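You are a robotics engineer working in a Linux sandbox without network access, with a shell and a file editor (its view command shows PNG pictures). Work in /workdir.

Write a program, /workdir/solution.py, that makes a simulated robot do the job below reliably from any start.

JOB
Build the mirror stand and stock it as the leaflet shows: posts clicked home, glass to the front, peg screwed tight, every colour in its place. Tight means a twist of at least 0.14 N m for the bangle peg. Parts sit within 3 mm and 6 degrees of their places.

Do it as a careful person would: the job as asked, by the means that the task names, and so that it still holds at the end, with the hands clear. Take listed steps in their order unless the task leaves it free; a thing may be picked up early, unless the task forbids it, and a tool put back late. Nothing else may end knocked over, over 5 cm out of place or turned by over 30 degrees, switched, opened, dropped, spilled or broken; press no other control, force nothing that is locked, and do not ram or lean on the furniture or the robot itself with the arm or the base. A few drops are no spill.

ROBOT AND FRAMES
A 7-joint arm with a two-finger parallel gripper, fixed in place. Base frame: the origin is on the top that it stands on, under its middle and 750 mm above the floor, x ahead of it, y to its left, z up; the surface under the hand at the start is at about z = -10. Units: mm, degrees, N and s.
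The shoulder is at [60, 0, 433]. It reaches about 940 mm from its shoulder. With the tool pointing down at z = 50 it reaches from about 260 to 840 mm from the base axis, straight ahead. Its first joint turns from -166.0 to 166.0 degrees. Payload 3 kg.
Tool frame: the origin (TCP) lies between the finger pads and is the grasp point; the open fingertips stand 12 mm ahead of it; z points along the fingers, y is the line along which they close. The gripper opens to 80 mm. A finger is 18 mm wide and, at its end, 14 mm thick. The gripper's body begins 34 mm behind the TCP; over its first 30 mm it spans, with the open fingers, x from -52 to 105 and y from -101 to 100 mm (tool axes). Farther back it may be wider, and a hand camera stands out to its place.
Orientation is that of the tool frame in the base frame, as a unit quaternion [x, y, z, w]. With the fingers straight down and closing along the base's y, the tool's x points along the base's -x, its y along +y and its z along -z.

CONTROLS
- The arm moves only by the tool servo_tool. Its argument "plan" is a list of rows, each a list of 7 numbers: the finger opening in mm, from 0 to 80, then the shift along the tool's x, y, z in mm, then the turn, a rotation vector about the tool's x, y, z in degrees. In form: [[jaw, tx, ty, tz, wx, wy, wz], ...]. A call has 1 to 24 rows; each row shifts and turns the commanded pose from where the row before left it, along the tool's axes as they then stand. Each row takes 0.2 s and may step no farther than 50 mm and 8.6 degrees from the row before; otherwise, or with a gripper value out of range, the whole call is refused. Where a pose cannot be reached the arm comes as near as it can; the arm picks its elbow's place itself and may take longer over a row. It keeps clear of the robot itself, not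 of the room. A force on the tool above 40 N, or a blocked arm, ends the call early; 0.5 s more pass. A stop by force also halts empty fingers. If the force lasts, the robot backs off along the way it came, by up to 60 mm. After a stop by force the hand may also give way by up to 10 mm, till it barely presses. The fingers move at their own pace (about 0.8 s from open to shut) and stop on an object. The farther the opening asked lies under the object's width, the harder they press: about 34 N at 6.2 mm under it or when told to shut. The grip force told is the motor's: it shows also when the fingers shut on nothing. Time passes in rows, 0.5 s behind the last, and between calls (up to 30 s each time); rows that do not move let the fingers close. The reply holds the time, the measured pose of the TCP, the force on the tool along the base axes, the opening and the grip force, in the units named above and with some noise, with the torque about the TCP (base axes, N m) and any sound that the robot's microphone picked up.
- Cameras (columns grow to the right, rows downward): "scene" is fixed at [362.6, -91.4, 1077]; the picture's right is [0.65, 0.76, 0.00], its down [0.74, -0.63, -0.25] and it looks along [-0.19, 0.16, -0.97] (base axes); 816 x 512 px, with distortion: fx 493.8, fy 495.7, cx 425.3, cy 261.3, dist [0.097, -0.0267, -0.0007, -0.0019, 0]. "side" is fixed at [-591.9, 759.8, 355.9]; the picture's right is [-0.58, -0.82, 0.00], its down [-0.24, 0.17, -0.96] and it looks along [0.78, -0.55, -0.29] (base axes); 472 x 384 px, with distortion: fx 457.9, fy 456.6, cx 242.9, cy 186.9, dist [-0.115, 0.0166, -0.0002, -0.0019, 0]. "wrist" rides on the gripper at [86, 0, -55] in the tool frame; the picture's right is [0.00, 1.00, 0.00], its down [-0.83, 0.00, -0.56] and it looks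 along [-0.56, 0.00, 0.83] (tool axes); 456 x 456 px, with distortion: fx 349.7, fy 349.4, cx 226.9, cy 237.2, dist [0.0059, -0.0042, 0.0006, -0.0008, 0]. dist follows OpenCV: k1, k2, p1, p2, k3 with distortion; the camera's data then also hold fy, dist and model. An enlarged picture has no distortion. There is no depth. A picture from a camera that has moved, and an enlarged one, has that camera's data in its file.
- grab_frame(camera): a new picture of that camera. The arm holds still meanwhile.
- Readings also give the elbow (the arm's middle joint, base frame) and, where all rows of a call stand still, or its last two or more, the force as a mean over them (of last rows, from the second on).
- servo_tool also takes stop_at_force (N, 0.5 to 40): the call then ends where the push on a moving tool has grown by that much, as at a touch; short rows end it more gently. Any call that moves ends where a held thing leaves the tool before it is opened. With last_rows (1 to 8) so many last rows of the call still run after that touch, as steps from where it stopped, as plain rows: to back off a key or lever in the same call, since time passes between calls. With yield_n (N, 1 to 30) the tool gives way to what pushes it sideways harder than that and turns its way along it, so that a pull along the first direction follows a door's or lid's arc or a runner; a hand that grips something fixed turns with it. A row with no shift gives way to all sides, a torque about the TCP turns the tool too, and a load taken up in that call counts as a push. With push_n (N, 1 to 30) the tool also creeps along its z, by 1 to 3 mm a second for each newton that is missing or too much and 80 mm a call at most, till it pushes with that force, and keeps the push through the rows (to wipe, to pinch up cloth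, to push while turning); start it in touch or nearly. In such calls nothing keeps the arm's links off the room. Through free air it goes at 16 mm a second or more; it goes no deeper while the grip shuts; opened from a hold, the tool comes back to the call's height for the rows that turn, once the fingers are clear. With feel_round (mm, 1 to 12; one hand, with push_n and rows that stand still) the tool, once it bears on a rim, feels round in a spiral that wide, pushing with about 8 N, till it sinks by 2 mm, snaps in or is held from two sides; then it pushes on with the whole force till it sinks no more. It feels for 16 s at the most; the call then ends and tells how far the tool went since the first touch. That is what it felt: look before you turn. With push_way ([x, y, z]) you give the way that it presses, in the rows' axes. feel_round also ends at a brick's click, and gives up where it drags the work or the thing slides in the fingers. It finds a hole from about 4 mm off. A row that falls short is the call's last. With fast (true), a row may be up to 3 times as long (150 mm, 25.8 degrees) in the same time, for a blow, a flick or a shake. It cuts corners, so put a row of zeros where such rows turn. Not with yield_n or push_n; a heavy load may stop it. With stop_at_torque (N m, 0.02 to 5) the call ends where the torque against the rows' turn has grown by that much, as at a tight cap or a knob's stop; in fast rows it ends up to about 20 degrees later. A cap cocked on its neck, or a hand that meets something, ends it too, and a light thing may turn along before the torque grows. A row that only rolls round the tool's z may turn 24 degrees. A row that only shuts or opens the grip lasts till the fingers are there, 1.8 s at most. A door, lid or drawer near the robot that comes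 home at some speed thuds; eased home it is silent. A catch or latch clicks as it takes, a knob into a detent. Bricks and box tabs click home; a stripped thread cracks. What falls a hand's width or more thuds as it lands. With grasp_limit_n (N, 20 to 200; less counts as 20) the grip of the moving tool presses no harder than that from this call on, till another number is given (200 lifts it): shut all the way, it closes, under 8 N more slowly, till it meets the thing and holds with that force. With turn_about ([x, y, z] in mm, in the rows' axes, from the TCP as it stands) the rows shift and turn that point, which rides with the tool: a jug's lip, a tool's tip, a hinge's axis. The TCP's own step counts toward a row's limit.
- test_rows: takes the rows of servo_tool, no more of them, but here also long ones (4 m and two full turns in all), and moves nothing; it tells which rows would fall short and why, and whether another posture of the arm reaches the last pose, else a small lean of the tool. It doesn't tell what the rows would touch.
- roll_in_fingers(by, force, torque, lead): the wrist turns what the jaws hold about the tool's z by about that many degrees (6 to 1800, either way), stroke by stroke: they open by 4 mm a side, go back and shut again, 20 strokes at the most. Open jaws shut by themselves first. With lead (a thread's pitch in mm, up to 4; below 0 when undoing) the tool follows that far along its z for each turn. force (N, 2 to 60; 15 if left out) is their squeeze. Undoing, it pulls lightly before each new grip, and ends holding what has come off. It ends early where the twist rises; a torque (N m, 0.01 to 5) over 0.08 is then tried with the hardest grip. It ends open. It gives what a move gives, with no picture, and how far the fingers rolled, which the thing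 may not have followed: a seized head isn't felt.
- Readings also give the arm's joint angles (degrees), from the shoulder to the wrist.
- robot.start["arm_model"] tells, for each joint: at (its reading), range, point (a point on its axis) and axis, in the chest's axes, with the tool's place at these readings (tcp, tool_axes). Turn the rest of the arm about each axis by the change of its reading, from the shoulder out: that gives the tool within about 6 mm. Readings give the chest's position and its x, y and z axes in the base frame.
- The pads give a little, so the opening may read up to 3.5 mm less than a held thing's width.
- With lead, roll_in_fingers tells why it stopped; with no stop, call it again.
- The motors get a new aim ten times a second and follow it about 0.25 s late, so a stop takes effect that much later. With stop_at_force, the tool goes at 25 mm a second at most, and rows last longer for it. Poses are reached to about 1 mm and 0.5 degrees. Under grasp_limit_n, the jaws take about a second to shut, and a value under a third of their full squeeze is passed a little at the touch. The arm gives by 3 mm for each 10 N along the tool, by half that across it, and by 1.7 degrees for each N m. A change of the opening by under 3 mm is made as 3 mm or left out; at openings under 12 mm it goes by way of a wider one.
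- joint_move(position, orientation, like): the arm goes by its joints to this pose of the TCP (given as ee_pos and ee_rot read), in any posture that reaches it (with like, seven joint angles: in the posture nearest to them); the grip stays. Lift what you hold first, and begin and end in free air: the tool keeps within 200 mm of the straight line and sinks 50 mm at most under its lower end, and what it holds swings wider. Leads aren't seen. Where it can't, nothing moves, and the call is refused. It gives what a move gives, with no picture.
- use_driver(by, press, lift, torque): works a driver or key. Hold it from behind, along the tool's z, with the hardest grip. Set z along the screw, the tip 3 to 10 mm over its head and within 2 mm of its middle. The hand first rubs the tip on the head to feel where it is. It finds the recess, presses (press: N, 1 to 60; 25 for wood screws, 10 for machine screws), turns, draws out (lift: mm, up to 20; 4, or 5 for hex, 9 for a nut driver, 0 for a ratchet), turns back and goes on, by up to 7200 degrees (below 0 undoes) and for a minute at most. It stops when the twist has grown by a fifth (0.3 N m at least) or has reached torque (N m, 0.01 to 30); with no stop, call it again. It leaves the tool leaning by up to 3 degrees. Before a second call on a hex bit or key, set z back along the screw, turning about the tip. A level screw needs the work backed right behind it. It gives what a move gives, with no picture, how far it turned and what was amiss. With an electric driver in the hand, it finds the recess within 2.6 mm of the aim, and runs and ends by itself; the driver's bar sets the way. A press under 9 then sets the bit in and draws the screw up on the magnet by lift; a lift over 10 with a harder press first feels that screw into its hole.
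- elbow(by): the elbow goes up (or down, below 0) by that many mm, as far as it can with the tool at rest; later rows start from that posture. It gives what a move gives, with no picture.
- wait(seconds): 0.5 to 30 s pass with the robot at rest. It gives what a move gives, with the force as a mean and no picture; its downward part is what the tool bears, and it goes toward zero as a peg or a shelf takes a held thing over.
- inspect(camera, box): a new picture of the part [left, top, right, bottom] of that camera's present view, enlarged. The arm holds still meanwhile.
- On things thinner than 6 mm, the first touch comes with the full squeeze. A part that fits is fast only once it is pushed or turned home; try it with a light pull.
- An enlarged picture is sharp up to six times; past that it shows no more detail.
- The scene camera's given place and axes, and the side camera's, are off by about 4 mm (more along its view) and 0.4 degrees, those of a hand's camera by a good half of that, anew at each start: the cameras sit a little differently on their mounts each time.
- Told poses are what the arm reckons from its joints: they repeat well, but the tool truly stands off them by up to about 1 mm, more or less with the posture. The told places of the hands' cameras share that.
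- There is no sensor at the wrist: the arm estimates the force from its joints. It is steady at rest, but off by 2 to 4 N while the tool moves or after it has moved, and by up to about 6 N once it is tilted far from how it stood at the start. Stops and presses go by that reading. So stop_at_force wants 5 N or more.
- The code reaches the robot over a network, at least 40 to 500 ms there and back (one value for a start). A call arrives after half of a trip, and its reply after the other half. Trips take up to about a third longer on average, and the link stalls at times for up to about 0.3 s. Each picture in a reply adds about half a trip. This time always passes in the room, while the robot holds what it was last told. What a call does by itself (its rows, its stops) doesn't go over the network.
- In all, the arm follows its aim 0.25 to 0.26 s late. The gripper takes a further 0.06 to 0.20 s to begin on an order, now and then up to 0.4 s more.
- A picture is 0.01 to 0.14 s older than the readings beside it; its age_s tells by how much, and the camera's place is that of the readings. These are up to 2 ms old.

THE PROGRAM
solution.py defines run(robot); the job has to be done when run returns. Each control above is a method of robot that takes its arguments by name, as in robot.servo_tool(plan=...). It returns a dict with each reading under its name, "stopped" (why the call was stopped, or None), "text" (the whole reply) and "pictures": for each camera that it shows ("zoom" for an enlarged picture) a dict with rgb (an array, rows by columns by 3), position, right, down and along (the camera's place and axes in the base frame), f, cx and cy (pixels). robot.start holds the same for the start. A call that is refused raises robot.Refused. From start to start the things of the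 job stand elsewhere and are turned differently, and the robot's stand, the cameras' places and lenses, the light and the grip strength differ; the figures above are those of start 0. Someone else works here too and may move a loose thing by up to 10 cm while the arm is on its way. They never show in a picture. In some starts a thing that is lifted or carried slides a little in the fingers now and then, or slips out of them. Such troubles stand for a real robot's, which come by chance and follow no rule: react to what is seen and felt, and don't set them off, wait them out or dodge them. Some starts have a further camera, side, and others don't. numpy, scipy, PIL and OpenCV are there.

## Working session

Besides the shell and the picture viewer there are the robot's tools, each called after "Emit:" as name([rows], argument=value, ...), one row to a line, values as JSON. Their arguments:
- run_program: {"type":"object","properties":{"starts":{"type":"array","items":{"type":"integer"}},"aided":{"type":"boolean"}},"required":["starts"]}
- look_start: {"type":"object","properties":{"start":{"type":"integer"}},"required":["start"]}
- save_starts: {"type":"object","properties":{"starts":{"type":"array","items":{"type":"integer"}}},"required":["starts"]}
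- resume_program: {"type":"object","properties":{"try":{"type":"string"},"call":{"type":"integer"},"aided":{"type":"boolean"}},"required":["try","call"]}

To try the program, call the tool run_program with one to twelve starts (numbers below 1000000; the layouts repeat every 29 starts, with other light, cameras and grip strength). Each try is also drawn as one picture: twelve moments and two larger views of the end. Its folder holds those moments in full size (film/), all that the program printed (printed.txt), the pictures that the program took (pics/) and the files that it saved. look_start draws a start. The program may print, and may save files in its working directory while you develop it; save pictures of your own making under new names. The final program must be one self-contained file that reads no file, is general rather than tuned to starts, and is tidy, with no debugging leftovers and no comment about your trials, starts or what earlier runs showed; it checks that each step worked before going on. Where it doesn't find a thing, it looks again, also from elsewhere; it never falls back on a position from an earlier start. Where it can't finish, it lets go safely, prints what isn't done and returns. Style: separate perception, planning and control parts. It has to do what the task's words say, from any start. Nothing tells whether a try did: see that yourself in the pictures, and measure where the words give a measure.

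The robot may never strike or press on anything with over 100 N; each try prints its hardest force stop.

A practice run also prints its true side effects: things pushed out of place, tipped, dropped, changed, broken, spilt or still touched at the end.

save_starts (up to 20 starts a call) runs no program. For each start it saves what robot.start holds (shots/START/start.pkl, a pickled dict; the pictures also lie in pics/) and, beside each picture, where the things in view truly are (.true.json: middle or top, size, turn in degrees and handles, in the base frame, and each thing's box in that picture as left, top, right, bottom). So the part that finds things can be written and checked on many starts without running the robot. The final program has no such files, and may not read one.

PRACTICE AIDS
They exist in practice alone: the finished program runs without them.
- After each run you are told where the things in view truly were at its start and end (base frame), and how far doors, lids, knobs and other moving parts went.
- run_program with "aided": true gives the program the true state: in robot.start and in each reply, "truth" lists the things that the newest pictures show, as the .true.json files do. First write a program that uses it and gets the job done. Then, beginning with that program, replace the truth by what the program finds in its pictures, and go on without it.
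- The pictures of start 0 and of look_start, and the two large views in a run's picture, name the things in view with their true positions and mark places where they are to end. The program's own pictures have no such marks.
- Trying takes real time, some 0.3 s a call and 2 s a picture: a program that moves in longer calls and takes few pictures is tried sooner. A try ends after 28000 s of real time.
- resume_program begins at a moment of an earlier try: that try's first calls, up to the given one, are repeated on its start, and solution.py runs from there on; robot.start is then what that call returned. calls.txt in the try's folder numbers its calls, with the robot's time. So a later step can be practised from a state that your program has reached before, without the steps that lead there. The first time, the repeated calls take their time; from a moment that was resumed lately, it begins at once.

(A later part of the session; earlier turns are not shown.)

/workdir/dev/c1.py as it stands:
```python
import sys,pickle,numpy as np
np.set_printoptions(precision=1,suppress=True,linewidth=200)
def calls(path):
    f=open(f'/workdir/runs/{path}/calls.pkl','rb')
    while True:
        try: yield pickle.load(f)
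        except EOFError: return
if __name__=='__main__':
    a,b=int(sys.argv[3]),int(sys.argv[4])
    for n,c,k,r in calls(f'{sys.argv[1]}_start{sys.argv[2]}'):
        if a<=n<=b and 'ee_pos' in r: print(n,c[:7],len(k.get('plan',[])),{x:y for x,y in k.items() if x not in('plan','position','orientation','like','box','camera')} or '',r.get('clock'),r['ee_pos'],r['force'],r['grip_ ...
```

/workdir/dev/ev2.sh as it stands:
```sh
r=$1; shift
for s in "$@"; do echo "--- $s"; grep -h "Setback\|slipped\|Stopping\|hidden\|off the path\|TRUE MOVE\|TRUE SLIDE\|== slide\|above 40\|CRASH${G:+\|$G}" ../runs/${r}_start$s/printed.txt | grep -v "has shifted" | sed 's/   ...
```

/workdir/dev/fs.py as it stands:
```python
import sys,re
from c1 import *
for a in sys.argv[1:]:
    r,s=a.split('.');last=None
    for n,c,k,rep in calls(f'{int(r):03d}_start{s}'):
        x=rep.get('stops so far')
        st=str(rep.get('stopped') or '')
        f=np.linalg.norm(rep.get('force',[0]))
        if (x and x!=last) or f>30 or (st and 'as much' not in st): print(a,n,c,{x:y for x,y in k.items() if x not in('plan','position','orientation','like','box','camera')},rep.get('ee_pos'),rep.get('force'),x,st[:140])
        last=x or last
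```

```bash
cd /workdir/dev && N=30 bash ev2.sh 069 253 264 265 266 267 268 269 270 271 272 273 274; cut -c1-160 /workdir/runs/069_start266/printed.txt | grep -v "view" | head -70; python3 fs.py 69.269;python3 fs.py 69.273
```

```text
--- 253
[221] TRUE MOVE bangle peg [291, 181, 29] [298, 244, 29] 0 tcp [290.7, 182, 96.1]
[223] TRUE MOVE bangle peg [298, 244, 29] [300, 266, 29] 0 tcp [290.9, 181.9, 95.9]
Setback: the bangle peg is not where it was
--- 264
[200] TRUE SLIDE top rail [0.56 0.97 2.55]
--- 265
The top rail has slipped out of the hand.
Setback: the hand is empty
[344] TRUE MOVE red lipstick [511, -87, 35] [576, -68, 13] 88 tcp [441.8, -17.2, 165.8]
[344] TRUE MOVE orange lipstick [514, -40, 35] [516, 13, 10] 90 tcp [441.8, -17.2, 165.8]
Setback: the arm was stopped on its way
[345] TRUE MOVE orange lipstick [516, 13, 10] [512, 17, 9] 90 tcp [441.7, -16.7, 165.7]
The brush holder has slipped out of the hand.
[948] TRUE SLIDE teal nail polish [ 1.7 1.61 42.31]
Setback: the arm was stopped on its way
The teal nail polish has slipped out of the hand.
[1061] == slide [469.89 -23.32 -0.66] [-42.29 -15.39 0. ]
--- 266
Setback: a tray does not show clearly
Setback: a tray does not show clearly
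Setback: a tray does not show clearly
Stopping: not all things on the table could be made out
--- 267
[174] == slide [269.71 380.65 2.88] [21. 0. 0.]
[184] TRUE MOVE bangle peg [263, 311, 29] [283, 311, 29] 0 tcp [285.7, 440.2, 22.5]
[197] == slide [ 95.03 250.35 -4.06] [ 43.86 -10.05 0. ]
[208] TRUE MOVE top rail [95, 250, 3] [117, 245, 3] 0 tcp [2.3, 258.8, 13.9]
[209] TRUE MOVE top rail [117, 245, 3] [131, 242, 3] 0 tcp [15.8, 255.6, 13.7]
--- 268
Setback: there is no way to move the top rail
[227] == slide [ 6.82 415.32 -0.84] [99.59 83.56 0. ]
[237] TRUE MOVE top rail [-55, 210, 6] [-32, 234, 5] 4 tcp [-10.7, 478.4, 18.6]
[237] TRUE MOVE bangle peg [53, 362, 25] [80, 386, 25] 0 tcp [-10.7, 478.4, 18.6]
[238] TRUE MOVE top rail [-32, 234, 5] [-7, 259, 5] 4 tcp [16.5, 502.9, 18.8]
[238] TRUE MOVE bangle peg [80, 386, 25] [107, 410, 25] 0 tcp [16.5, 502.9, 18.8]
[239] TRUE MOVE top rail [-7, 259, 5] [19, 283, 5] 4 tcp [44.5, 527.5, 19]
[239] TRUE MOVE bangle peg [107, 410, 25] [135, 435, 25] 0 tcp [44.5, 527.5, 19]
[240] TRUE MOVE top rail [19, 283, 5] [33, 296, 5] 4 tcp [59.1, 540.7, 18.9]
[240] TRUE MOVE bangle peg [135, 435, 25] [150, 448, 25] 0 tcp [59.1, 540.7, 18.9]
[284] off the path [ 50.5 9.3 23.3 166.4 28.2 -8.6 -21.9]
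[685] TRUE SLIDE white blusher brush [-0.71 2.56 -0.71]
--- 269
[204] TRUE SLIDE top rail [0.02 0.35 3.37]
[407] TRUE SLIDE brush holder [-0.98 0.81 3.71]
The pink lipstick has slipped out of the hand.
Setback: the hand is empty
[691] TRUE SLIDE black powder brush [-0.8 -2.48 0.6 ]
--- 270
The mirror has slipped out of the hand.
Setback: the hand is empty
The pink lipstick has slipped out of the hand.
Setback: the hand is empty
[439] TRUE SLIDE orange lipstick [0.97 0.19 2.8 ]
[590] TRUE SLIDE black powder brush [-52.34 13.37 29.39]
Setback: the arm was stopped on its way
The black powder brush has slipped out of the hand.
[691] TRUE SLIDE black powder brush [ 1.08 -0.14 -2.62]
Setback: the black powder brush does not go into its place
[767] TRUE SLIDE black powder brush [-80.76 -16.86 36.8 ]
Setback: the arm was stopped on its way
The black powder brush has slipped out of the hand.
--- 271
[308] TRUE SLIDE lipstick rack [ 0.25 -0.42 4.51]
[545] TRUE MOVE black powder brush [613, 97, 6] [648, 96, 7] 85 tcp [481.2, 128.7, 117.4]
Setback: the arm was stopped on its way
[546] TRUE MOVE black powder brush [648, 96, 7] [644, 52, 7] 85 tcp [482.2, 128.7, 117.3]
The teal nail polish has slipped out of the hand.
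[628] TRUE SLIDE teal nail polish [ 0.34 0.26 -3.21]
--- 272
--- 273
[348] TRUE SLIDE lipstick rack [-0.59 2.64 0.61]
[505] TRUE SLIDE orange lipstick [-1.45 2.5 0.66]
[601] TRUE SLIDE teal nail polish [ 16.46 -11.74 65.91]
Setback: the arm was stopped on its way
The teal nail polish has slipped out of the hand.
[656] TRUE SLIDE teal nail polish [-2.6 0.32 -0.23]
[703] TRUE SLIDE black powder brush [-2.04 -0.82 1.49]
--- 274
[148] == slide [269.45 -6.4 -2. ] [ 27.78 157.57 0. ]
[159] TRUE MOVE top rail [179, -13, 12] [185, 22, 12] 0 tcp [267.1, 88.1, 16.7]
[159] TRUE MOVE bangle peg [270, -76, 24] [275, -41, 24] 0 tcp [267.1, 88.1, 16.7]
[160] TRUE MOVE top rail [185, 22, 12] [192, 56, 12] 0 tcp [273.6, 122.3, 16.3]
[160] TRUE MOVE bangle peg [275, -41, 24] [282, -7, 24] 0 tcp [273.6, 122.3, 16.3]
[161] TRUE MOVE top rail [192, 56, 12] [199, 92, 12] 0 tcp [280.9, 158.5, 15.8]
[161] TRUE MOVE bangle peg [282, -7, 24] [289, 29, 24] 0 tcp [280.9, 158.5, 15.8]
[162] TRUE MOVE top rail [199, 92, 12] [206, 127, 12] 0 tcp [287.7, 193.2, 15.2]
[162] TRUE MOVE bangle peg [289, 29, 24] [296, 64, 24] 0 tcp [287.7, 193.2, 15.2]
[163] TRUE MOVE top rail [206, 127, 12] [208, 143, 12] 0 tcp [290.1, 209.1, 15.1]
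[163] TRUE MOVE bangle peg [296, 64, 24] [298, 80, 24] 0 tcp [290.1, 209.1, 15.1]
[4] layout 0.75
[25] calibration [-0.28 -1.83 -0.93 -0.08  0.16 -0.07 -0.    0.01 -0.04 -0.05  0.02  0.04 -0.01  2.38  7.57  2.96 -0.15] 0.18
[25] board [559.03 153.17  18.96] -132.15
[28] leaflet 0.8
[35] by joints [-37.35 -40.75  45.79 165.2   41.52  51.65  92.95] [-36.  -39.9  44.3 165.3  40.3  50.8  94. ]
[40] tray 0.6
[50] tray 0.43
[59] tray 0.43
Setback: a tray does not show clearly
[64] layout 0.75
[85] calibration [-0.34 -1.77 -0.96 -0.05  0.19 -0.09 -0.   -0.   -0.01 -0.03  0.03 -0.02 -0.02  2.19  7.4   2.91 -0.09] 0.18
[85] board [559.03 153.42  18.91] -132.09
[88] leaflet 0.79
[95] by joints [-37.35 -40.74  45.79 165.2   41.52  51.64  92.95] [-35.9 -40.1  44.3 165.5  40.5  50.7  93.6]
[100] tray 0.61
[110] tray 0.44
[120] tray 0.44
Setback: a tray does not show clearly
[125] layout 0.75
[146] calibration [-0.37 -1.81 -0.93 -0.07  0.2  -0.1  -0.   -0.    0.   -0.02  0.02 -0.   -0.02  2.24  7.2   2.87 -0.06] 0.18
[146] board [558.85 153.52  18.87] -132.06
[149] leaflet 0.8
[156] by joints [-37.35 -40.73  45.79 165.2   41.52  51.63  92.95] [-36.1 -40.   44.5 165.4  40.4  50.9  94.2]
[161] tray 0.64
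[171] tray 0.43
[180] tray 0.44
Setback: a tray does not show clearly
Stopping: not all things on the table could be made out
Not done: first post, second post, mirror, top rail, bangle peg, brush holder, lipstick rack, red lipstick, pink lipstick, orange lipstick, purple lipstick, tea
[184] MARK 310 s
                                                                                                                                                                
open: ['first post', 'second post', 'mirror'] 310 s
69.269 67 servo_tool {'stop_at_force': 9} [296.1, -2.1, 23.4] [1.5, -0.4, 0.5] 1, the hardest at 40 N stopped in row 3: the force on the tool passed its limit at 40 N (the readings are from after the stop); the commanded pose is now the measu
69.269 343 servo_tool {'stop_at_torque': 0.33, 'grasp_limit_n': 26.0} [326.8, -130.8, 54.0] [2.0, 1.0, -1.3] 1, the hardest at 40 N stopped in row 7: the torque grew by the amount asked; the commanded pose is now the measured one
69.269 348 servo_tool {'stop_at_torque': 0.33, 'grasp_limit_n': 26.0} [326.5, -130.2, 53.0] [1.0, 2.4, 0.3] 1, the hardest at 40 N stopped in row 2: the torque grew by the amount asked; the commanded pose is now the measured one
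69.269 469 servo_tool {} [308.9, -297.4, 93.6] [0.7, -0.5, -2.1] 1, the hardest at 40 N stopped in row 2: the held thing left the tool; the commanded pose is now the measured one
69.273 80 servo_tool {'stop_at_force': 9} [274.8, -148.7, 19.7] [1.0, -0.2, 0.9] 1, the hardest at 40 N stopped in row 4: the force on the tool passed its limit at 40 N (the readings are from after the stop); the commanded pose is now the measu
69.273 281 servo_tool {'stop_at_force': 12.0} [195.2, -252.3, 54.3] [0.5, 8.3, 34.5] 1, the hardest at 40 N stopped in row 1: the force on the tool changed by as much as was asked; the commanded pose now lies on the row's line, as far along as the 
69.273 327 servo_tool {'stop_at_torque': 0.33, 'grasp_limit_n': 26.0} [195.9, -251.9, 51.5] [0.2, -0.2, 1.7] 1, the hardest at 40 N stopped in row 8: the torque grew by the amount asked; the commanded pose is now the measured one
69.273 601 joint_move {} [115.2, -282.5, 120.2] [0.2, -0.9, 2.8] 1, the hardest at 40 N the held thing left the tool; the commanded pose is now the measured one
```

View /workdir/runs/069_start266/film.png

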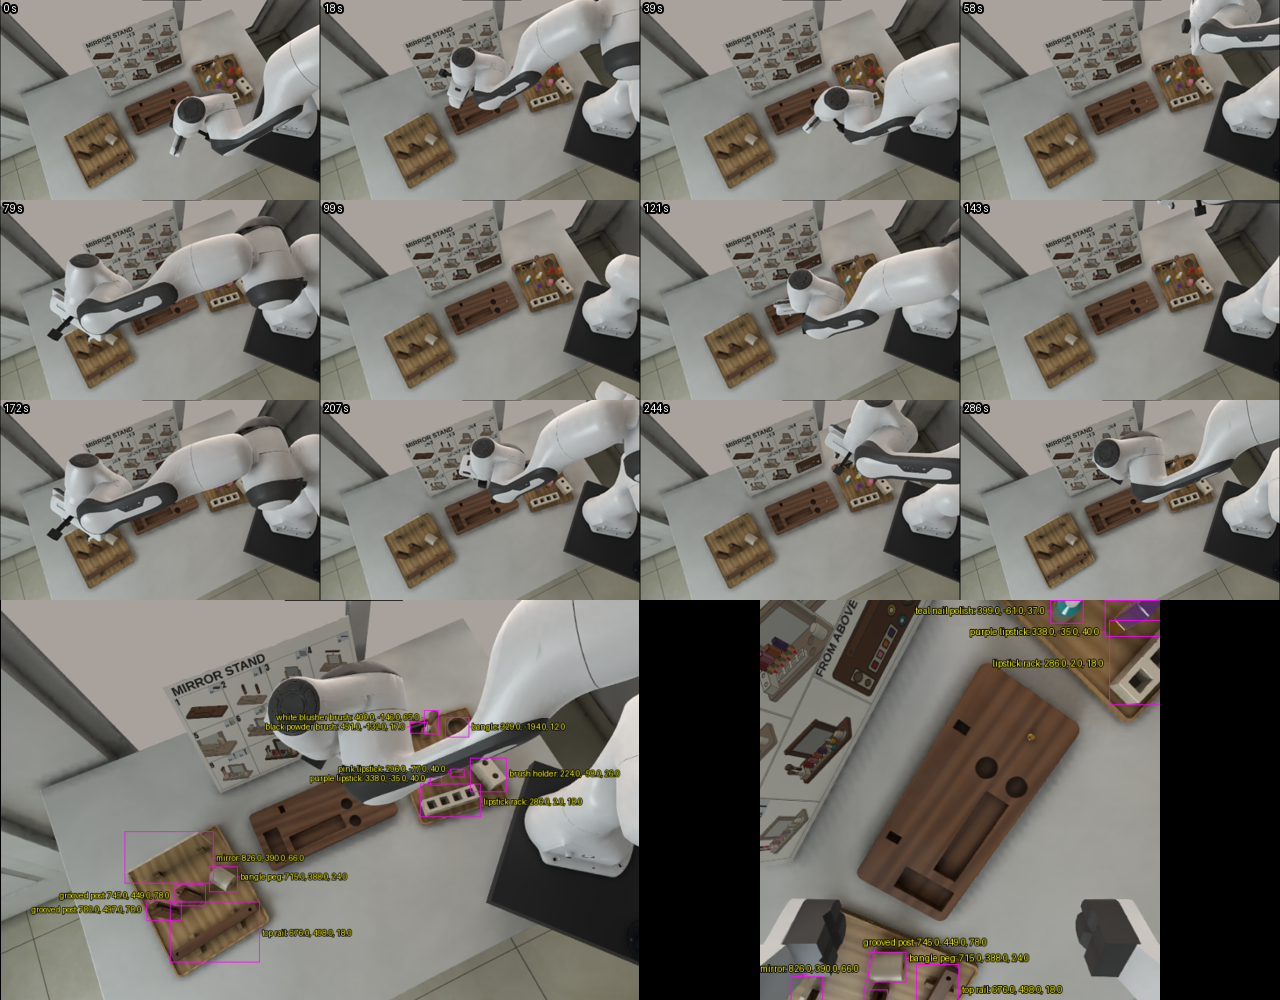

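```bash
cd /workdir/dev && cat parts/62_eyes.py; cat parts/32_layout.py
```

```text
SEARCH_STOPS = [(0, 0, 0), (330, 60, 0), (500, -150, 0), (0, -220, 0), (-500, -150, 0), (-330, 60, 0)]  # from the board


class Scout:
    """Moves the arm about in free air and keeps the world up to date with what the cameras show."""

    def __init__(self, arm, world):
        self.arm, self.world = arm, world
        self.load = Boxes()  # what the hand holds, in the tool's frame
        self.target = None  # where the tool was last sent

    def travel(self, q, onward=()):
        """Brings the tool to where a posture has it, with the arm so that it can go on to the further poses."""
        arm, world = self.arm, self.world
        hand = PALM + finger_boxes(max(arm.jaw, arm.width))
        ends = [arm_frames(q)[0, 7], *onward]
        self.target, planned = ends[-1], solve_joints(ends[-1][None], q)[0]
        for attempt in range(6):
            path = plan_path(world, arm.joints, q, hand, self.load)
            if path is None:
                keep('nopath', world=world, a=arm.joints, b=q, hand=hand, load=self.load)
                raise Setback("there is no free way for the arm")
            tools = [*arm_frames(path[::2])[:, 7], *ends]
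            if attempt:
                if all((arm.swing if roomy else arm.follow)(leg) for leg, roomy in legs(world, path, hand + self.load)):
                    break
                log('off the path', arm.joints)
            elif comes_through(world, arm.joints, tools, planned) and arm.reaches(tools):
                if arm.follow(path) and comes_through(world, arm.joints, ends, planned):
                    return
        log('by joints', q, arm.joints)
        if apart(arm.told, ends[0])[0] > 8 or (onward and not arm.reaches(onward)):
            raise Setback("the arm does not reach there")

    def look_round(self, points, distance, count, margin, slant=25.0, ignore=()):
        """Pictures of some points from several sides."""
        views = []
        for _ in range(count):
            q = plan_view(self.world, self.arm.joints, points, distance, [v.T for v in views], slant, self.load, ignore)
            if q is not None:
                self.travel(q)
                if self.arm.jaw < 80 and not len(self.load.T):
                    self.arm.set_jaw(80)
                views.append(self.arm.look(points, margin))
                views[-1].blinds += self.load.at(views[-1].tool)
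        if not views:
            raise Setback("there is no place to look from")
        return views

    def withdraw(self):
        """Takes the hand up and clear of everything."""
        return self.world.board is None or bool(self.look_over(self.world.board[:3, 3], 1))

    def find_layout(self):
        """Finds the board and the trays roughly, with the arm held high at one heading after another."""
        arm, world = self.arm, self.world
        arm.move(raised(arm.tool, max(0.0, 400 - arm.tool[2, 3])))
        table = TableMap()
        side = np.sign(arm.tool[1, 3]) or 1
        for heading in (85, 30, -30, -85, 0):
            arm.take_posture(np.array([side * heading, -20, 0, 120, 0, 102, 0.0]))
            for camera in ("scene", "wrist"):
                table.add(arm.overview(camera))
            poses, shown = table.layout()
            log('layout', shown)
            if shown > 0.7:
                break
        if shown < 0.4:
            raise Setback("the board and the trays are not to be seen")
        world.board, world.parts_tray, world.stock_tray = poses
        world.room = world.board.copy()

    def measure_board(self):
        """Finds the board exactly, and calibrates the arm and its camera on it."""
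        arm, world = self.arm, self.world
        points = apply(world.board, [(x, y, 0) for x in (-170, 0, 170) for y in (-75, 0, 75)])
        for distance in (300, 360):
            views = self.look_round(points, distance, 6, 25)
            fingers = [arm.look(apply(arm.tool, [(0, side * 45, 2)]), 24) for side in (-1, 1)]
            for view in fingers:
                view.blinds = Boxes()
            keep('calibration', views=views, fingers=fingers, board=world.board)
            calibration, world.board = calibrate(views, fingers, world.board)
            if calibration is not None:
                break
        else:
            raise Setback("the board does not show clearly")
        arm.calibration, arm.cast = calibration, np.median([view.white[1:] for view in views], 0)
        for view in views:
            calibration.place(view)
        log('board', world.board[:3, 3], yaw_of(world.board))
        world.room = world.board.copy()
        for tray in (world.parts_tray, world.stock_tray):
            tray[2, 3] = world.table + TRAY_FLOOR
        return views

    def look_over(self, centre, count=3):
        """Wide pictures of the table round a point."""
        points = disc_grid(160, 110) + (*centre[:2], self.world.table + 36)
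        return self.look_round(points, 400, count, 150, 20)

    def measure_tray(self, rough, shape):
        views = []
        for _ in range(2):
            views += self.look_over(rough[:3, 3])
            score, tray = locate_tray(views, shape, rough)
            log('tray', score)
            if score > LIKELY:
                return tray, views
        raise Setback("a tray does not show clearly")

    def measure_leaflet(self, views):
        """Finds the leaflet; as long as it is not found, all the room where it may stand is avoided."""
        world = self.world
        points = apply(world.board @ LEAFLET_PLACE, [(x, -40, z) for x in (0, 125, 250) for z in (40, 120)])
        for _ in range(2):
            views += self.look_round(points, 400, 1, 200, 45)
            score, leaflet = locate_leaflet(views, world)
            log('leaflet', score)
            if score > SURE:
                world.leaflet = leaflet
                return

    def survey(self):
        """Finds the board, the leaflet, the trays and the parts that show plainly."""
        world = self.world
        self.find_layout()
        views = self.measure_board()
        self.measure_leaflet(views)
        world.stock_tray, stock_views = self.measure_tray(world.stock_tray, STOCK_TRAY)
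        world.parts_tray, parts_views = self.measure_tray(world.parts_tray, PARTS_TRAY)
        views += stock_views + parts_views
        keep('survey', views=views, world=world)
        for part in world.parts.values():
            part.last_place = (world.parts_tray if part.kind in (POST, MIRROR, RAIL, PEG) else world.stock_tray)[:3, 3]
            self.spot(part, views, part.last_place, SURE)
        return True

    def spot(self, part, views, centre, least, radius=330):
        """Takes a part's pose from the views if it shows well enough; gives the best sighting anyway."""
        score, T = locate(views, self.world, part, centre, radius)
        log('spot', part.name, score, None if T is None else np.array([apply(T, part.kind.middle), T[:3, 2]]).ravel())
        if score > least:
            part.T = T
        return score, T

    def review(self, views):
        """Brings the trays and the loose parts that some views show up to date."""
        world = self.world
        for tray, shape in ((world.parts_tray, PARTS_TRAY), (world.stock_tray, STOCK_TRAY)):
            tray[:] = relocate_tray(views, shape, tray)
        for part in world.parts.values():
            if part.T is not None and not part.placed:
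                part.last_place, part.T = part.middle, relocate(views, world, part)

    def find_lost(self):
        """Searches for every part whose place is not known: round where it was last, then all over the table."""
        world = self.world
        stops = apply(world.board, SEARCH_STOPS)
        while lost := [part for part in world.parts.values() if part.T is None]:
            part = lost[0]
            centres = [part.last_place] + sorted(stops, key=lambda stop: norm(stop - part.last_place))
            for least, centre in itertools.product((SURE, LIKELY), centres):
                views = self.look_over(centre)
                keep('search', views=views, world=world, name=part.name)
                self.review(views)
                score, T = self.spot(part, views, centre, SURE)
                if part.T is None and score > 0.3:
                    views += self.look_round(part.kind.shape.boxes.at(T).corners(), 260, 2, 45)
                    self.spot(part, views, apply(T, part.kind.middle), least, 100)
                for other in lost[1:]:
                    if other.T is None:
                        self.spot(other, views, centre, SURE)
                if part.T is not None:
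                    break
            else:
                raise DeadEnd(f"the {part.name} is not to be found")

    def track_board(self, part):
        """Brings the board's pose up to date if the camera faces a part's seat; tells whether it showed from here."""
        world, boxes = self.world, part.kind.shape.boxes
        points = apply(world.seat(part).T, boxes.corners() * (1, 1, 0))
        view = self.arm.look(points, 70)
        if view.inside(view.project(points)).mean() < 0.25:
            return False
        blinds = world.loose_on_board() + (Boxes() if part.T is None else boxes.at(part.T))
        board, score = fit_board([view], world, (blinds + self.load.at(view.tool)).grown(1.0), points.mean(0))
        log('board', score, board[:3, 3] - world.board[:3, 3], yaw_of(inv(world.board) @ board))
        keep('seat', view=view, T=board, T0=world.board, blinds=blinds, shape=world.assembly())
        if score > 0.45:
            world.move_board(board)
        else:
            self.find_board()
        return score > 0.45

    def find_board(self):
        """Brings the board's pose up to date by wide views, even if it has slid far."""
        world = self.world
        views = self.look_round(BOARD.boxes.at(world.board).corners(), 340, 3, 110)
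        board, score = fit_board(views, world, world.loose_on_board().grown(1.0), world.board[:3, 3], 120, 36)
        log('board again', score, board[:3, 3] - world.board[:3, 3], yaw_of(inv(world.board) @ board))
        if score > 0.4:
            world.move_board(board)

    def check(self, part, seat=None):
        """Takes a part's pose from a close look, from elsewhere if it is hidden here; tells whether it is there."""
        shape, blinds = part.kind.shape, self.world.obstacles(part).grown(-0.5)
        corners = shape.boxes.at(part.T).corners()
        if shape.hidden(part.T, (self.arm.tool @ CAMERA)[:3, 3], blinds) < 0.75:
            view = self.arm.look(corners)
        else:
            log('hidden', part.name)
            view = self.look_round(corners, 220, 1, 8, ignore=[part])[0]
        T = fit_closely(view, part, blinds, seat)
        if T is None:
            part.missed_at.append(part.middle)
            part.lose()
        else:
            part.T = self.world.squared(part, T) if part.kind is POST else T
        return T is not None

    def inspect_work(self):
        """Looks at the board from several sides; a part that is not in its place any more counts as lost."""
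        world = self.world
        placed = [part for part in world.parts.values() if part.placed]
        views = self.look_round(np.array([part.middle for part in placed]), 340, 3, 70, 35, placed)
        board, score = fit_board(views, world, world.loose_on_board().grown(1.0), world.board[:3, 3])
        if score > 0.4:
            world.move_board(board)
        keep('final', views=views, world=world)
        for part in placed:
            if part.kind not in (POST, PEG, RACK, HOLDER) and relocate(views, world, part, 0.3) is None:
                part.lose()
        return True


class TableMap:
    """The colours of the table top as the scene camera sees them, to find the board and the trays."""

    CELL = 5.0
    CORNER = np.array([-600.0, -1100.0])

    def __init__(self):
        self.grid = self.CORNER + self.CELL * np.dstack(np.meshgrid(np.arange(350), np.arange(440)))
        self.walnut = self.bamboo = np.zeros(self.grid.shape[:2], np.float32)

    def add(self, view):
        uv = view.project(np.dstack([self.grid, np.full(self.grid.shape[:2], 8.0)]))
        light, red, yellow = np.moveaxis(sample(view.colour, uv) - view.white, 2, 0)
        seen = view.inside(uv) * ramp(np.nan_to_num(light), -1.8, -1.4)
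        walnut = seen * ramp(red, 0.15, 0.25) * ramp(yellow, 0.0, 0.1) * ramp(yellow - red, 0.1, 0.02)
        bamboo = seen * ramp(red, 0.08, 0.15) * ramp(yellow, 0.2, 0.3) * ramp(yellow - red, 0.02, 0.1)
        self.walnut = np.maximum(self.walnut, walnut).astype(np.float32)
        self.bamboo = np.maximum(self.bamboo, bamboo).astype(np.float32)

    def _rectangle(self, likeness, half, yaws, near=None):
        """The pose of the rectangle that the colour fills best, and how well it does."""
        cells = self.CELL * np.dstack(np.meshgrid(np.arange(-44, 45), np.arange(-44, 45)))
        best = (-np.inf, None)
        for yaw in yaws:
            outside = (abs(cells @ pose(yaw=yaw)[:2, :2]) - half).max(2)
            body = ramp(outside, 2.5, -2.5)
            kernel = (body - (1 - body) * (outside < 15)) / body.sum()
            score = cv2.filter2D(likeness, -1, kernel.astype(np.float32), borderType=cv2.BORDER_CONSTANT)
            if near is not None:
                score[norm(self.grid - near[:2]) > 200] = -1
            at = np.unravel_index(score.argmax(), score.shape)
            if score[at] > best[0]:
                best = (score[at], pose(*self.grid[at], 0, yaw))
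        return best

    def layout(self):
        """The rough poses of the board and the two trays, and how well the worst of them shows."""
        shown, board = self._rectangle(self.walnut, (170, 75), np.arange(0, 180, 2.0))
        if apply(inv(board), (0, 0, 0))[1] > 0:  # its front faces the robot
            board = board @ pose(yaw=180)
        poses = [raised(board, BOARD_THICKNESS - 5)]
        for side in (-1, 1):
            score, tray = self._rectangle(self.bamboo, TRAY_HALF, yaw_of(board) + np.arange(-40, 41, 2.0),
                                          apply(board, (side * 330, 0, 0)))
            poses.append(raised(tray, TRAY_FLOOR - 5))
            shown = min(shown, score / 0.8)
        return poses, shown
```

```bash
cd /workdir/dev && grep -h "\] tray 0" ../runs/0[4-6]*/printed.txt | awk '{print $3}' | sort -n | uniq -c | tr '\n' ';'; echo; grep -h "\] layout" ../runs/0[4-6]*/printed.txt | awk '{print $3}' | sort -n | uniq -c | tr '\n' ';'; echo; grep -h "\] leaflet" ../runs/0[4-6]*/printed.txt | awk '{print $3}' | sort -n | uniq -c | tr '\n' ';'
```

```text
      3 0.43;      3 0.44;      2 0.45;      2 0.47;      1 0.48;      2 0.49;      2 0.52;      2 0.53;      3 0.54;      5 0.55;      7 0.56;     10 0.57;     13 0.58;     12 0.59;     14 0.6;     15 0.61;     20 0.62;     23 0.63;     15 0.64;     20 0.65;     32 0.66;     16 0.67;     18 0.68;     14 0.69;     11 0.7;      4 0.71;      5 0.72;      2 0.74;      2 0.75;      1 0.76;
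      2 0.17;      1 0.29;      1 0.3;      1 0.31;      1 0.32;      1 0.38;      1 0.41;      1 0.46;      1 0.49;      2 0.5;      1 0.52;      1 0.54;      1 0.56;      1 0.57;      1 0.58;      2 0.6;      3 0.61;      2 0.64;      3 0.65;      1 0.66;      2 0.7;      3 0.71;      1 0.72;      9 0.75;      5 0.76;      6 0.77;      3 0.78;      1 0.79;      5 0.8;      2 0.81;      5 0.82;      2 0.83;      6 0.84;      4 0.85;      8 0.86;      8 0.87;      9 0.88;      8 0.89;     12 0.9;     13 0.91;     13 0.92;      5 0.93;      7 0.94;      1 0.95;
      1 0.23;      1 0.59;      2 0.6;      1 0.61;      2 0.62;      2 0.63;      3 0.64;      1 0.65;      8 0.66;      5 0.67;      3 0.68;      8 0.69;      5 0.7;      5 0.71;      7 0.72;      8 0.73;     13 0.74;      8 0.75;     13 0.76;     14 0.77;     12 0.78;      9 0.79;      7 0.8;      1 0.81;
```

```bash
cd /workdir/dev && cat parts/34_finder.py; grep -n "TRAY" parts/20_kit.py | head -20; grep -l "\] tray 0.4" ../runs/0[4-6]*/printed.txt; ls ../runs/069_start266/pics | sed -n 1,60p | tr '\n' ' '
```

```text
CERTAIN, SURE, LIKELY = 0.66, 0.57, 0.45  # scores of a sighting
LEVEL, TILTED = (3, 3, 0.3, 0.1, 0.1, 6), (3, 3, 3, 3, 3, 6)  # how far a first guess may be off


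class Finder:
    """Looks for one shape in some views, by its colours and its edges."""

    STEP = 4.0

    def __init__(self, views, shape, own=None, blinds=Boxes(), seat=None):
        self.views, self.shape, self.own, self.blinds, self.seat = views, shape, own, blinds, seat

    @classmethod
    def of(cls, part, views, world):
        return cls(views, part.kind.shape, part.colour, world.solids(part).grown(-0.5), world.seat(part).T)

    def views_of(self, T, most=4):
        """The views that show a pose best."""
        points = apply(T, self.shape.edges.points[::5] * 0.9 + 0.1 * self.shape.heart)
        shares = np.array([view.sees(points + 2 * UP, self.blinds).mean() for view in self.views])
        worth = shares * [min(view.f / norm(points.mean(0) - view.eye), 1.5) for view in self.views]
        return [self.views[k] for k in np.argsort(-worth)[:most] if shares[k] > 0.3 and worth[k] > 0.5 * worth.max()]

    def settle(self, views, T, spread):
        """The score and the pose of the nearest fit."""
        T, fit = refine(views, self.shape, T, spread, 1.5 * self.STEP, self.blinds, 0.8)
        colour = colour_scores(views, self.shape, self.own, T, blinds=self.blinds)[0]
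        seated = self.seat is not None and apart(T, self.seat)[0] < 6 and T[2, 2] > 0.9
        free = seated or box_clearance(self.shape.boxes, T, self.blinds)[0] > -4
        return free * (fit.strict_score + 0.2 * (colour - 0.8)) * ramp(colour, 0.05, 0.35), T

    def near(self, T, shifts, yaws, spread, tries=2):
        """The best sighting among the shifts and turns of a pose."""
        return self.among(self.views_of(T), spun(T, yaws, self.shape.heart), shifts, spread, tries)

    def askew(self, T, about, angle, radius, rise):
        """The best sighting among the tilts of a pose about one of its points, shifted sideways and upward."""
        pivot, reach = pose(*apply(T, about)), norm(self.shape.edges.points - about).max()
        tilts = disc_grid(angle, np.degrees(1.5 * self.STEP / reach))
        shifts = np.vstack([disc_grid(radius, self.STEP) + z * UP for z in np.arange(0, rise + 1, self.STEP)])
        return self.among(self.views_of(T), [pivot @ turn(*tilt) @ inv(pivot) @ T for tilt in tilts], shifts, TILTED, 5)

    def among(self, views, poses, shifts, spread, tries):
        guesses = []
        for S in poses if views else ():
            scores = (edge_scores(views, self.shape, S, shifts, self.STEP, most=60)
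                      * colour_scores(views, self.shape, self.own, S, shifts, spots=self.shape.spots[:30]) ** 0.5)
            guesses.append((scores.max(), shifted(S, shifts[scores.argmax()])))
        guesses = sorted(guesses, key=lambda guess: -guess[0])[:tries]
        sightings = [self.settle(self.views_of(S) or views, S, spread) for score, S in guesses if score > 0.15]
        return max(sightings, key=first, default=(0.0, None))

    def patches(self, T, radius, floor, possible):
        """Patches round a pose where the colour of the shape's heart shows, plainest first: a pose and shifts each."""
        shape, n = self.shape, int(radius / self.STEP)
        cells = np.stack([*np.mgrid[-n:n + 1, -n:n + 1], np.zeros((2 * n + 1,) * 2)], 2)
        shifts = self.STEP * cells.reshape(-1, 3)
        shifts[:, 2] = floor(apply(T, shape.heart) + shifts)
        if len(shape.spots):
            colour = shape.colours_at(shape.heart[None], self.own)[0]
            spots = shape.spots[np.argsort(abs(norm(shape.spots - shape.heart) - 11))[:8]]
            points = apply(T, spots) + shifts[:, None]
            pixels = ((view, view.project(points)) for view in self.views)
            shown = np.sort([(sample(view.likeness(colour), uv) * view.inside(uv)).mean(1) for view, uv in pixels], 0)
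        else:
            shown = np.sort([edge_scores([view], shape, T, shifts, self.STEP, most=30) for view in self.views], 0)
        shown = shown[-3:].mean(0)
        hopeful = np.flatnonzero(shown > 0.1)
        shown[hopeful] *= possible(apply(T, shape.heart) + shifts[hopeful])
        for _ in range(5):
            peak = shown.argmax()
            if shown[peak] < 0.15:
                return
            away = norm((shifts - shifts[peak])[:, :2])
            reach = np.clip(norm(shape.edges.points - shape.heart).max(), 30, 110)
            labels = ndimage.label(((shown > 0.45 * shown[peak]) & (away < reach)).reshape(cells.shape[:2]))[0]
            patch = ndimage.binary_dilation(labels == labels.flat[peak], iterations=2).ravel()
            yield shifted(T, shifts[peak]), shifts[patch] - shifts[peak]
            shown[patch] = 0


def yaw_steps(shape, T, span):
    """Turns about the upright that are fine enough to search for a shape."""
    count = np.radians(span) * max(level_reach(shape, T), 35) / (1.5 * Finder.STEP)
    return np.linspace(0, span, 1 + int(count), endpoint=False)


def come_to_rest(finder, world, attitude, score, T):
    """A sighting checked against what bears the part: it rests level, unless a rim is under it."""
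    shape, fixtures = finder.shape, world.fixtures()
    middle = shape.edges.points.mean(0)
    level = pose(yaw=yaw_of(T @ inv(attitude))) @ attitude
    level = shifted(level, (apply(T, middle) - apply(level, middle)) * (1, 1, 0))
    level = raised(level, world.floor(apply(T, [middle]))[0])
    options = [(score - 0.12, T), finder.settle(finder.views_of(T) or finder.views, level, LEVEL)]
    if box_clearance(shape.boxes, level, fixtures)[0] < -2.5:
        again = finder.near(raised(level, 5), disc_grid(level_reach(shape, T) / 2, 3), np.arange(-4, 5, 2), TILTED, 3)
        options += [(score - 0.03, T) for score, T in ((score, T), again) if score]
    options = [(score * ramp(box_clearance(shape.boxes, T, fixtures)[0], -16, -4), T) for score, T in options]
    return max(options, key=first)


def sightings(views, world, part, centre, radius):
    """Scores and poses at which a part may be: in its stands, then at rest within a radius of a point."""
    kind = part.kind
    finder = Finder.of(part, views, world)
    homes = [finder.seat] * part.taken + world.stands(part)
    at_home = [finder.near(home, disc_grid(4, 2), (0,), (1.5, 1.5, 0.3, 0.8, 0.8, 1.5)) for home in homes]
    for score, T in sorted(at_home, key=first, reverse=True):
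        yield 1.15 * score, T
    for attitude in kind.attitudes:
        start = shifted(attitude, (centre - apply(attitude, kind.shape.heart)) * (1, 1, 0))
        span = (0 if kind.round else kind.turns.step) if attitude[2, 2] > 0.9 else 360
        for T, shifts in finder.patches(start, radius, world.floor, lambda points: finder.blinds.distance(points) > 0):
            score, T = finder.near(T, shifts, yaw_steps(kind.shape, T, span), TILTED)
            if score > 0.25:
                score, T = come_to_rest(finder, world, attitude, score, T)
                yield score * part.credit(T) - 0.03 * (attitude is not kind.attitudes[0]), T


def askew_sightings(views, world, part, rough):
    """Scores and poses at which a fallen part may lean in its seat or lie propped on something, near a rough pose."""
    finder, shape, seat = Finder.of(part, views, world), part.kind.shape, world.seat(part)
    if norm(apply(rough, shape.heart) - apply(seat.T, shape.heart)) < part.kind.height:
        yield finder.askew(seat.T, (0, 0, 0), 25, 4, min(seat.entry, 24))
    for start in spun(rough, (0, 180), part.kind.middle):
        score, T = finder.askew(start, part.kind.middle, 45, 16, 20)
        if score and -6 < box_clearance(shape.boxes, T, world.obstacles(part))[0] < 3:
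            yield (score - 0.12) * part.credit(T), T


def locate(views, world, part, centre, radius):
    """The first certain sighting of a part, or else the best."""
    best = (0.0, None)
    for sighting in sightings(views, world, part, centre, radius):
        best = max(best, sighting, key=first)
        if best[0] > CERTAIN:
            return best
    if part.taken and best[0] > 0.3:
        return max([best, *askew_sightings(views, world, part, best[1])], key=first)
    return best


def relocate(views, world, part, least=0.38):
    """A part's pose near where it was: None if it is gone, the old one if the views do not show the place."""
    finder = Finder.of(part, views, world)
    views = finder.views_of(part.T)
    if len(views) < 2:
        return part.T
    score, T = finder.settle(views, part.T, LEVEL)
    log('relocate', part.name, score, *apart(T, part.T))
    return T if score > least else None


def locate_leaflet(views, world):
    def behind_board(points):
        return apply(inv(world.board), points)[:, 1] > BOARD_HALF[1]

    finder = Finder(views, LEAFLET)
    found = [finder.near(T, shifts, np.arange(-15, 16, 3.0), (4, 4, 0, 0, 0, 3))
             for T, shifts in finder.patches(world.board @ LEAFLET_PLACE, 220, lambda points: 0.0, behind_board)]
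    return max(found, key=first, default=(0.0, None))


def locate_tray(views, shape, rough, radius=66):
    finder = Finder([view.without_shading() for view in views], shape)
    return finder.near(rough, disc_grid(radius, Finder.STEP), np.arange(-12, 12.1, 1.2), (4, 4, 0, 0, 0, 2), 3)


def relocate_tray(views, shape, T):
    """A tray's pose as the views show it; it has moved far only if it shows clearly better there."""
    views = [view for view in views if view.sees(apply(raised(T, 2), shape.edges.points), Boxes()).mean() > 0.6]
    near, far = (locate_tray(views, shape, T, radius) for radius in (4, 110))
    score, found = far if far[0] > near[0] + 0.1 else near
    log('tray shift', found is not None and len(views) > 1 and score > 0.42 and int(apart(found, T)[0] / 3) * 3, score)
    return found if len(views) > 1 and score > 0.42 and apart(found, T)[0] > 2 else T
78:TRAY_HALF = (115, 135)
79:TRAY_FLOOR, TRAY_RIM = 6.0, 4.0
107:    x, y = TRAY_HALF
108:    edges = Edges.rectangle(x, y, TRAY_RIM, trim=14, step=6) + Edges.rectangle(x, y, -TRAY_FLOOR, -UP, trim=14, step=6)
109:    spans = [(-x, x, -y, y, -TRAY_FLOOR, 0)]
111:        spans += [(s * x, s * (x - 4.5), -y + 4, y - 4, 0, TRAY_RIM),
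112:                  (-x + 4, x - 4, s * y, s * (y - 4.5), 0, TRAY_RIM)]
215:PARTS_TRAY = tray_shape([(*xy, 15, 15, POST_STAND_HEIGHT) for xy in POST_STANDS]
218:STOCK_TRAY = tray_shape([(*xy, 11, 11, BRUSH_STAND_HEIGHT) for xy in BRUSH_STANDS.values()])
461:        return (self.parts_tray, TRAY_HALF), (self.stock_tray, TRAY_HALF), (self.board, BOARD_HALF)
510:        feet = [apply(T, np.array([(x, y, 0) for x in (-1, 1) for y in (-1, 1)]) * (*TRAY_HALF, 0))
524:                + PARTS_TRAY.boxes.at(self.parts_tray) + STOCK_TRAY.boxes.at(self.stock_tray))
../runs/046_start104/printed.txt
../runs/049_start216/printed.txt
../runs/050_start229/printed.txt
../runs/054_start216/printed.txt
../runs/060_start244/printed.txt
../runs/062_start246/printed.txt
../runs/069_start266/printed.txt
../runs/069_start274/printed.txt
000_scene.json 000_scene.png 000_side.json 000_side.png 000_wrist.json 000_wrist.png 003_zoom.json 003_zoom.png 004_zoom.json 004_zoom.png 009_zoom.json 009_zoom.png 012_zoom.json 012_zoom.png 016_zoom.json 016_zoom.png 021_zoom.json 021_zoom.png 025_zoom.json 025_zoom.png 028_zoom.json 028_zoom.png 029_zoom.json 029_zoom.png 030_zoom.json 030_zoom.png 034_zoom.json 034_zoom.png 038_zoom.json 038_zoom.png 044_zoom.json 044_zoom.png 049_zoom.json 049_zoom.png 054_zoom.json 054_zoom.png 057_zoom.json 057_zoom.png 061_zoom.json 061_zoom.png 065_zoom.json 065_zoom.png 069_zoom.json 069_zoom.png 072_zoom.json 072_zoom.png 077_zoom.json 077_zoom.png 078_zoom.json 078_zoom.png 083_zoom.json 083_zoom.png 086_zoom.json 086_zoom.png 090_zoom.json 090_zoom.png 095_zoom.json 095_zoom.png 098_zoom.json 098_zoom.png 
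```

```bash
cd /workdir/dev && sed -n 1,260p parts/30_view.py
```

```text
# ==================================================================== perception


def log_colour(rgb):
    """Log brightness, log of red over green and log of green over blue."""
    log = np.log(rgb + 4.0)
    return np.stack([log.mean(-1), log[..., 0] - log[..., 1], log[..., 1] - log[..., 2]], -1)


class View:
    """An enlarged (hence undistorted) picture and the pose of its camera."""

    def __init__(self, picture, joints=None, cast=None):
        axes = np.column_stack([picture[k] for k in ("right", "down", "along")])
        u, _, vt = np.linalg.svd(axes)
        self.told = np.eye(4)
        self.told[:3, :3], self.told[:3, 3] = u @ vt, picture["position"]
        self.T, self.joints, self.tool = self.told, joints, None
        self.f, self.centre = picture["f"], np.array([picture["cx"], picture["cy"]])
        self.rgb = np.asarray(picture["rgb"])
        self.size = np.array(self.rgb.shape[1::-1])
        self.log = np.log(self.blurred(0.9) + 12)
        self.blinds = Boxes()  # the robot's own parts in this picture
        self.cast = cast  # the hue that white has in this camera's wider pictures
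        self._edge_maps, self._likenesses = {}, {}

    @property
    def eye(self):
        return self.T[:3, 3]

    def blurred(self, sigma):
        return cv2.GaussianBlur(self.rgb.astype(np.float32), (0, 0), sigma)

    def in_frame(self, frame):
        """The same picture, with places reckoned in another frame."""
        view = copy.copy(self)
        view.T, view.blinds = inv(frame) @ self.T, self.blinds.at(inv(frame))
        return view

    def pixels(self, in_camera):
        return self.centre + self.f * in_camera[..., :2] / np.maximum(in_camera[..., 2:], 1.0)

    def project(self, points):
        return self.pixels(apply(inv(self.T), points))

    def inside(self, uv, margin=2.0):
        return ((uv >= margin) & (uv <= self.size - 1 - margin)).all(-1)

    def sees(self, points, blinds=Boxes()):
        return self.inside(self.project(points)) & ~(blinds + self.blinds).hide(points, self.eye)

    def edge_map(self, radius):
        """For eight directions, how clear an edge lies within a radius of each pixel, from 0 to 255."""
        radius = int(round(radius))
        if radius not in self._edge_maps:
            gx, gy = (cv2.Sobel(self.log, -1, *order) / 8 for order in ((1, 0), (0, 1)))
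            xx, yy, xy = (gx * gx).sum(2), (gy * gy).sum(2), (gx * gy).sum(2)
            direction, clear = np.arctan2(2 * xy, xx - yy) / 2, (xx + yy) / (xx + yy + 0.04 ** 2)
            disc = cv2.getStructuringElement(cv2.MORPH_ELLIPSE, (2 * radius + 1,) * 2)
            maps = [cv2.dilate(clear * np.cos(direction - k * np.pi / 8) ** 8, disc) for k in range(8)]
            self._edge_maps[radius] = np.uint8([255 * cv2.GaussianBlur(m, (0, 0), 0.3 + radius / 2) for m in maps])
        return self._edge_maps[radius]

    def colour(self):
        return log_colour(self.blurred(1.0))

    def white(self):
        """The log colour of the table, which is the commonest among bright and nearly grey pixels."""
        colour = self.colour[::4, ::4].reshape(-1, 3)
        colour = colour[colour[:, 0] > np.percentile(colour[:, 0], 40)]
        white = np.array([np.nan, *((0, 0) if self.cast is None else self.cast)])
        for radius in (0.25, 0.12, 0.08) if self.cast is None else (0.07, 0.05):
            near = norm(colour[:, 1:] - white[1:]) < radius
            if near.mean() > 0.1:
                white = np.median(colour[near], 0)
        return white

    def without_shading(self):
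        """The same picture with edges only where the hue changes."""
        view = copy.copy(self)
        view.log, view._edge_maps = np.ascontiguousarray(self.colour[..., 1:]), {}
        return view

    def likeness(self, name):
        """How much each pixel looks like a colour; glass is whatever does not look like the mirror's back."""
        if name == "glass":
            return 1 - self.likeness("cream")
        if name not in self._likenesses:
            a, b, width, darkest, lightest = COLOURS[name]
            colour, along = self.colour - self.white, np.subtract(b, a)
            light, off = colour[..., 0], colour[..., 1:] - a
            off -= np.clip(off @ along / (along @ along), 0, 1)[..., None] * along
            lit = ramp(light, darkest - 0.3, darkest) * ramp(light, lightest + 0.3, lightest)
            if len(self._likenesses) > 3:
                self._likenesses.clear()
            self._likenesses[name] = np.float32(np.nan_to_num(lit, nan=1.0) / (1 + (norm(off) / (1.4 * width)) ** 6))
        return self._likenesses[name]


def sample(image, uv):
    """Bilinear samples of an image at an array of pixel places."""
    flat = uv.reshape(-1, 2).astype(np.float32)
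    width = 1024
    grid = np.pad(flat, ((0, -len(flat) % width), (0, 0))).reshape(-1, width, 2)
    values = cv2.remap(image, grid, None, cv2.INTER_LINEAR, borderMode=cv2.BORDER_REPLICATE)
    return values.reshape(grid.shape[0] * width, -1)[:len(flat)].reshape(uv.shape[:-1] + image.shape[2:])


class Trace:
    """The picture edges that lie near a shape's visible edges in one view."""

    STEPS = 41
    CLEAR = 0.03  # step in log brightness per pixel that makes a clear edge

    def __init__(self, view, shape, in_camera, reach, blinds):
        self.view = view
        rows = shape.visible(inv(in_camera)[:3, 3])
        p = apply(in_camera, rows[:, :3])
        keep = view.inside(view.pixels(p)) & (p[:, 2] > 20)
        keep[keep] = ~(blinds + view.blinds).hide(apply(view.T, p[keep]), view.eye)
        rows, p = rows[keep], p[keep]
        self.points, self.uv = rows[:, :3], view.pixels(p)
        size = np.ptp(shape.edges.points, axis=0)
        thirds = 2.99 * (self.points - shape.edges.points.min(0)) / size.max()
        self.groups = np.array([abs(rows[:, 3:6]).argmax(1), thirds[:, size.argmax()]], int)
        self.scale = view.f / p[:, 2]
        tangent = view.pixels(p + rows[:, 3:6] @ in_camera[:3, :3].T) - self.uv
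        self.length = np.minimum(norm(tangent) / self.scale, 1)
        tangent = unit(tangent)
        self.normal = tangent[:, ::-1] * (1, -1)
        parallel = (tangent @ tangent.T) ** 8 @ self.length
        self.weight = self.length / np.sqrt(1 + parallel / 6)  # rare directions count more
        self.offset = self.strength = np.zeros((0, 1))
        if len(p):
            self._find_edges(tangent, np.maximum(reach * self.scale, 4.0))

    def _find_edges(self, tangent, reach):
        offset = reach[:, None] * np.linspace(-1, 1, self.STEPS)
        spacing = offset[:, 1:2] - offset[:, :1]
        half = np.maximum(0.7, spacing / 2)[..., None] * self.normal[:, None]
        line = self.uv[:, None] + offset[..., None] * self.normal[:, None]
        line = line + np.array([-1.5, 0, 1.5])[:, None, None, None] * tangent[:, None]
        step = norm((sample(self.view.log, line + half) - sample(self.view.log, line - half)).mean(0)) / 1.4
        left, mid, right = step[:, :-2], step[:, 1:-1], step[:, 2:]
        peak = (mid >= left) & (mid > right)
        shift = np.clip(0.5 * (right - left) / np.maximum(2 * mid - left - right, 1e-9), -0.5, 0.5)
        self.offset = offset[:, 1:-1] + shift * spacing
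        self.strength = np.where(peak, mid, 0)

    def moved(self, in_camera):
        """How far each sample moves across its edge, in pixels, for another pose."""
        return ((self.view.pixels(apply(in_camera, self.points)) - self.uv) * self.normal).sum(1)

    def match(self, moved, tolerance):
        """For each sample the way to its likeliest edge, in pixels, and the trust in that edge."""
        way = self.offset - moved[:, None]
        near = np.exp(-0.5 * (way / np.maximum(tolerance * self.scale, 1.0)[:, None]) ** 2)
        best = np.arange(len(way)), (np.minimum(self.strength, 8 * self.CLEAR) ** 0.7 * near).argmax(1)
        strength = self.strength[best]
        return way[best], near[best] * strength ** 2 / (strength ** 2 + self.CLEAR ** 2)


class Fit:
    """Adjusts the numbers x till the shapes' edges lie on the pictures' edges.

    scene(x) lists (view, shape, the shape's pose in that camera); spread is how
    far each number is expected to lie from zero, reach how far off an edge may be.
    """

    def __init__(self, scene, spread, reach=4.0, blinds=Boxes(), finest=0.4):
        spread = np.asarray(spread, float)
        self.x = np.zeros(len(spread))
        tolerance = reach / 2
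        while True:
            self.traces = [Trace(*item, 2.5 * tolerance, blinds) for item in scene(self.x)]
            self._settle(scene, spread, tolerance)
            if tolerance <= finest:
                break
            tolerance = max(finest, tolerance * 0.6)
        trust = [t.match(m, finest)[1] for t, m in zip(self.traces, self._moved(scene, self.x))]
        self.trust, self.weight = np.concatenate(trust), np.concatenate([t.weight for t in self.traces])
        self.evidence = self.trust @ self.weight
        self.score = self.evidence / (self.weight.sum() + 1)

    @property
    def strict_score(self):
        """A score that also wants edges in each direction and along the shape's whole length."""
        members = np.hstack([t.groups for t in self.traces])[:, None] == np.arange(3)[:, None]
        weakest = ((members @ (self.trust * self.weight) + 0.7) / (members @ self.weight + 1)).min(1)
        return np.mean([self.score, *np.minimum(weakest, self.score)])

    def _moved(self, scene, x):
        return [t.moved(item[2]) for t, item in zip(self.traces, scene(x))]

    def _settle(self, scene, spread, tolerance):
        scale = np.concatenate([t.scale for t in self.traces])
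        length = np.concatenate([t.length for t in self.traces])
        noise = np.hypot(1.0, scale * tolerance)
        h = 0.01
        J = np.column_stack([np.concatenate(self._moved(scene, self.x + d)) / h for d in np.eye(len(spread)) * h])
        for _ in range(4):
            matches = [t.match(m, tolerance) for t, m in zip(self.traces, self._moved(scene, self.x))]
            way, trust = (np.concatenate(part) for part in zip(*matches))
            JW = J.T * (trust * length / noise ** 2)
            self.covariance = np.linalg.inv(JW @ J + np.diag(spread ** -2.0))
            self.x = self.x + self.covariance @ (JW @ way - self.x / spread ** 2)


def refine(views, shape, T, spread, reach=3.0, blinds=Boxes(), finest=0.4, about=None):
    """The pose near T at which a shape fits the views, and that fit.

    spread gives the expected error along the base axes and about them, at a point or the shape's middle.
    """
    middle = pose(*(apply(T, shape.edges.points.mean(0)) if about is None else about))
    local, cameras = inv(middle) @ T, [inv(view.T) @ middle for view in views]

    def scene(x):
        moved = twist(x) @ local
        return [(view, shape, camera @ moved) for view, camera in zip(views, cameras)]

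    fit = Fit(scene, np.maximum(spread, 1e-3), reach, blinds, finest)
    return middle @ twist(fit.x) @ local, fit


def disc_grid(radius, step):
    line = np.arange(-(radius // step), radius // step + 1) * step
    grid = np.array([(x, y, 0.0) for x in line for y in line])
    return grid[norm(grid) <= radius]


def colour_scores(views, shape, own, T, shifts=np.zeros((1, 3)), blinds=Boxes(), spots=None):
    """For each shift of a pose, the share of a shape's spots that show their colours."""
    spots = shape.spots if spots is None else spots
    total, count = np.zeros(len(shifts)), np.zeros(len(shifts))
    for view in views if len(spots) else ():
        eye = apply(inv(T), view.eye)
        fronts = spots + (eye - spots) * shape.boxes.front(spots, eye)[:, None]
        names, fronts = shape.colours_at(fronts, own), apply(T, fronts)
        uv = view.pixels(apply(inv(view.T), fronts) + (shifts @ view.T[:3, :3])[:, None])
        shown = view.inside(uv) & ~(blinds + view.blinds).hide(fronts, view.eye)
        for name in set(names):
            total += (sample(view.likeness(name), uv[:, names == name]) * shown[:, names == name]).sum(1)
        count += shown.sum(1)
    return total / (count + 0.15 * len(spots)) if len(spots) else np.full(len(shifts), 0.8)


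def edge_scores(views, shape, T, shifts, step, blinds=Boxes(), most=90):
    """For each shift of a pose, how well a shape's edges show to within half a step."""
    total, weight = np.zeros(len(shifts)), np.zeros(len(shifts))
    for view in views:
        rows = shape.visible(apply(inv(T), view.eye))
        rows = rows[np.linspace(0, len(rows) - 1, min(most, len(rows))).astype(int)]
        points = apply(T, rows[:, :3])
        shown = ~(blinds + view.blinds).hide(points, view.eye)
        if not shown.any():
            continue
```

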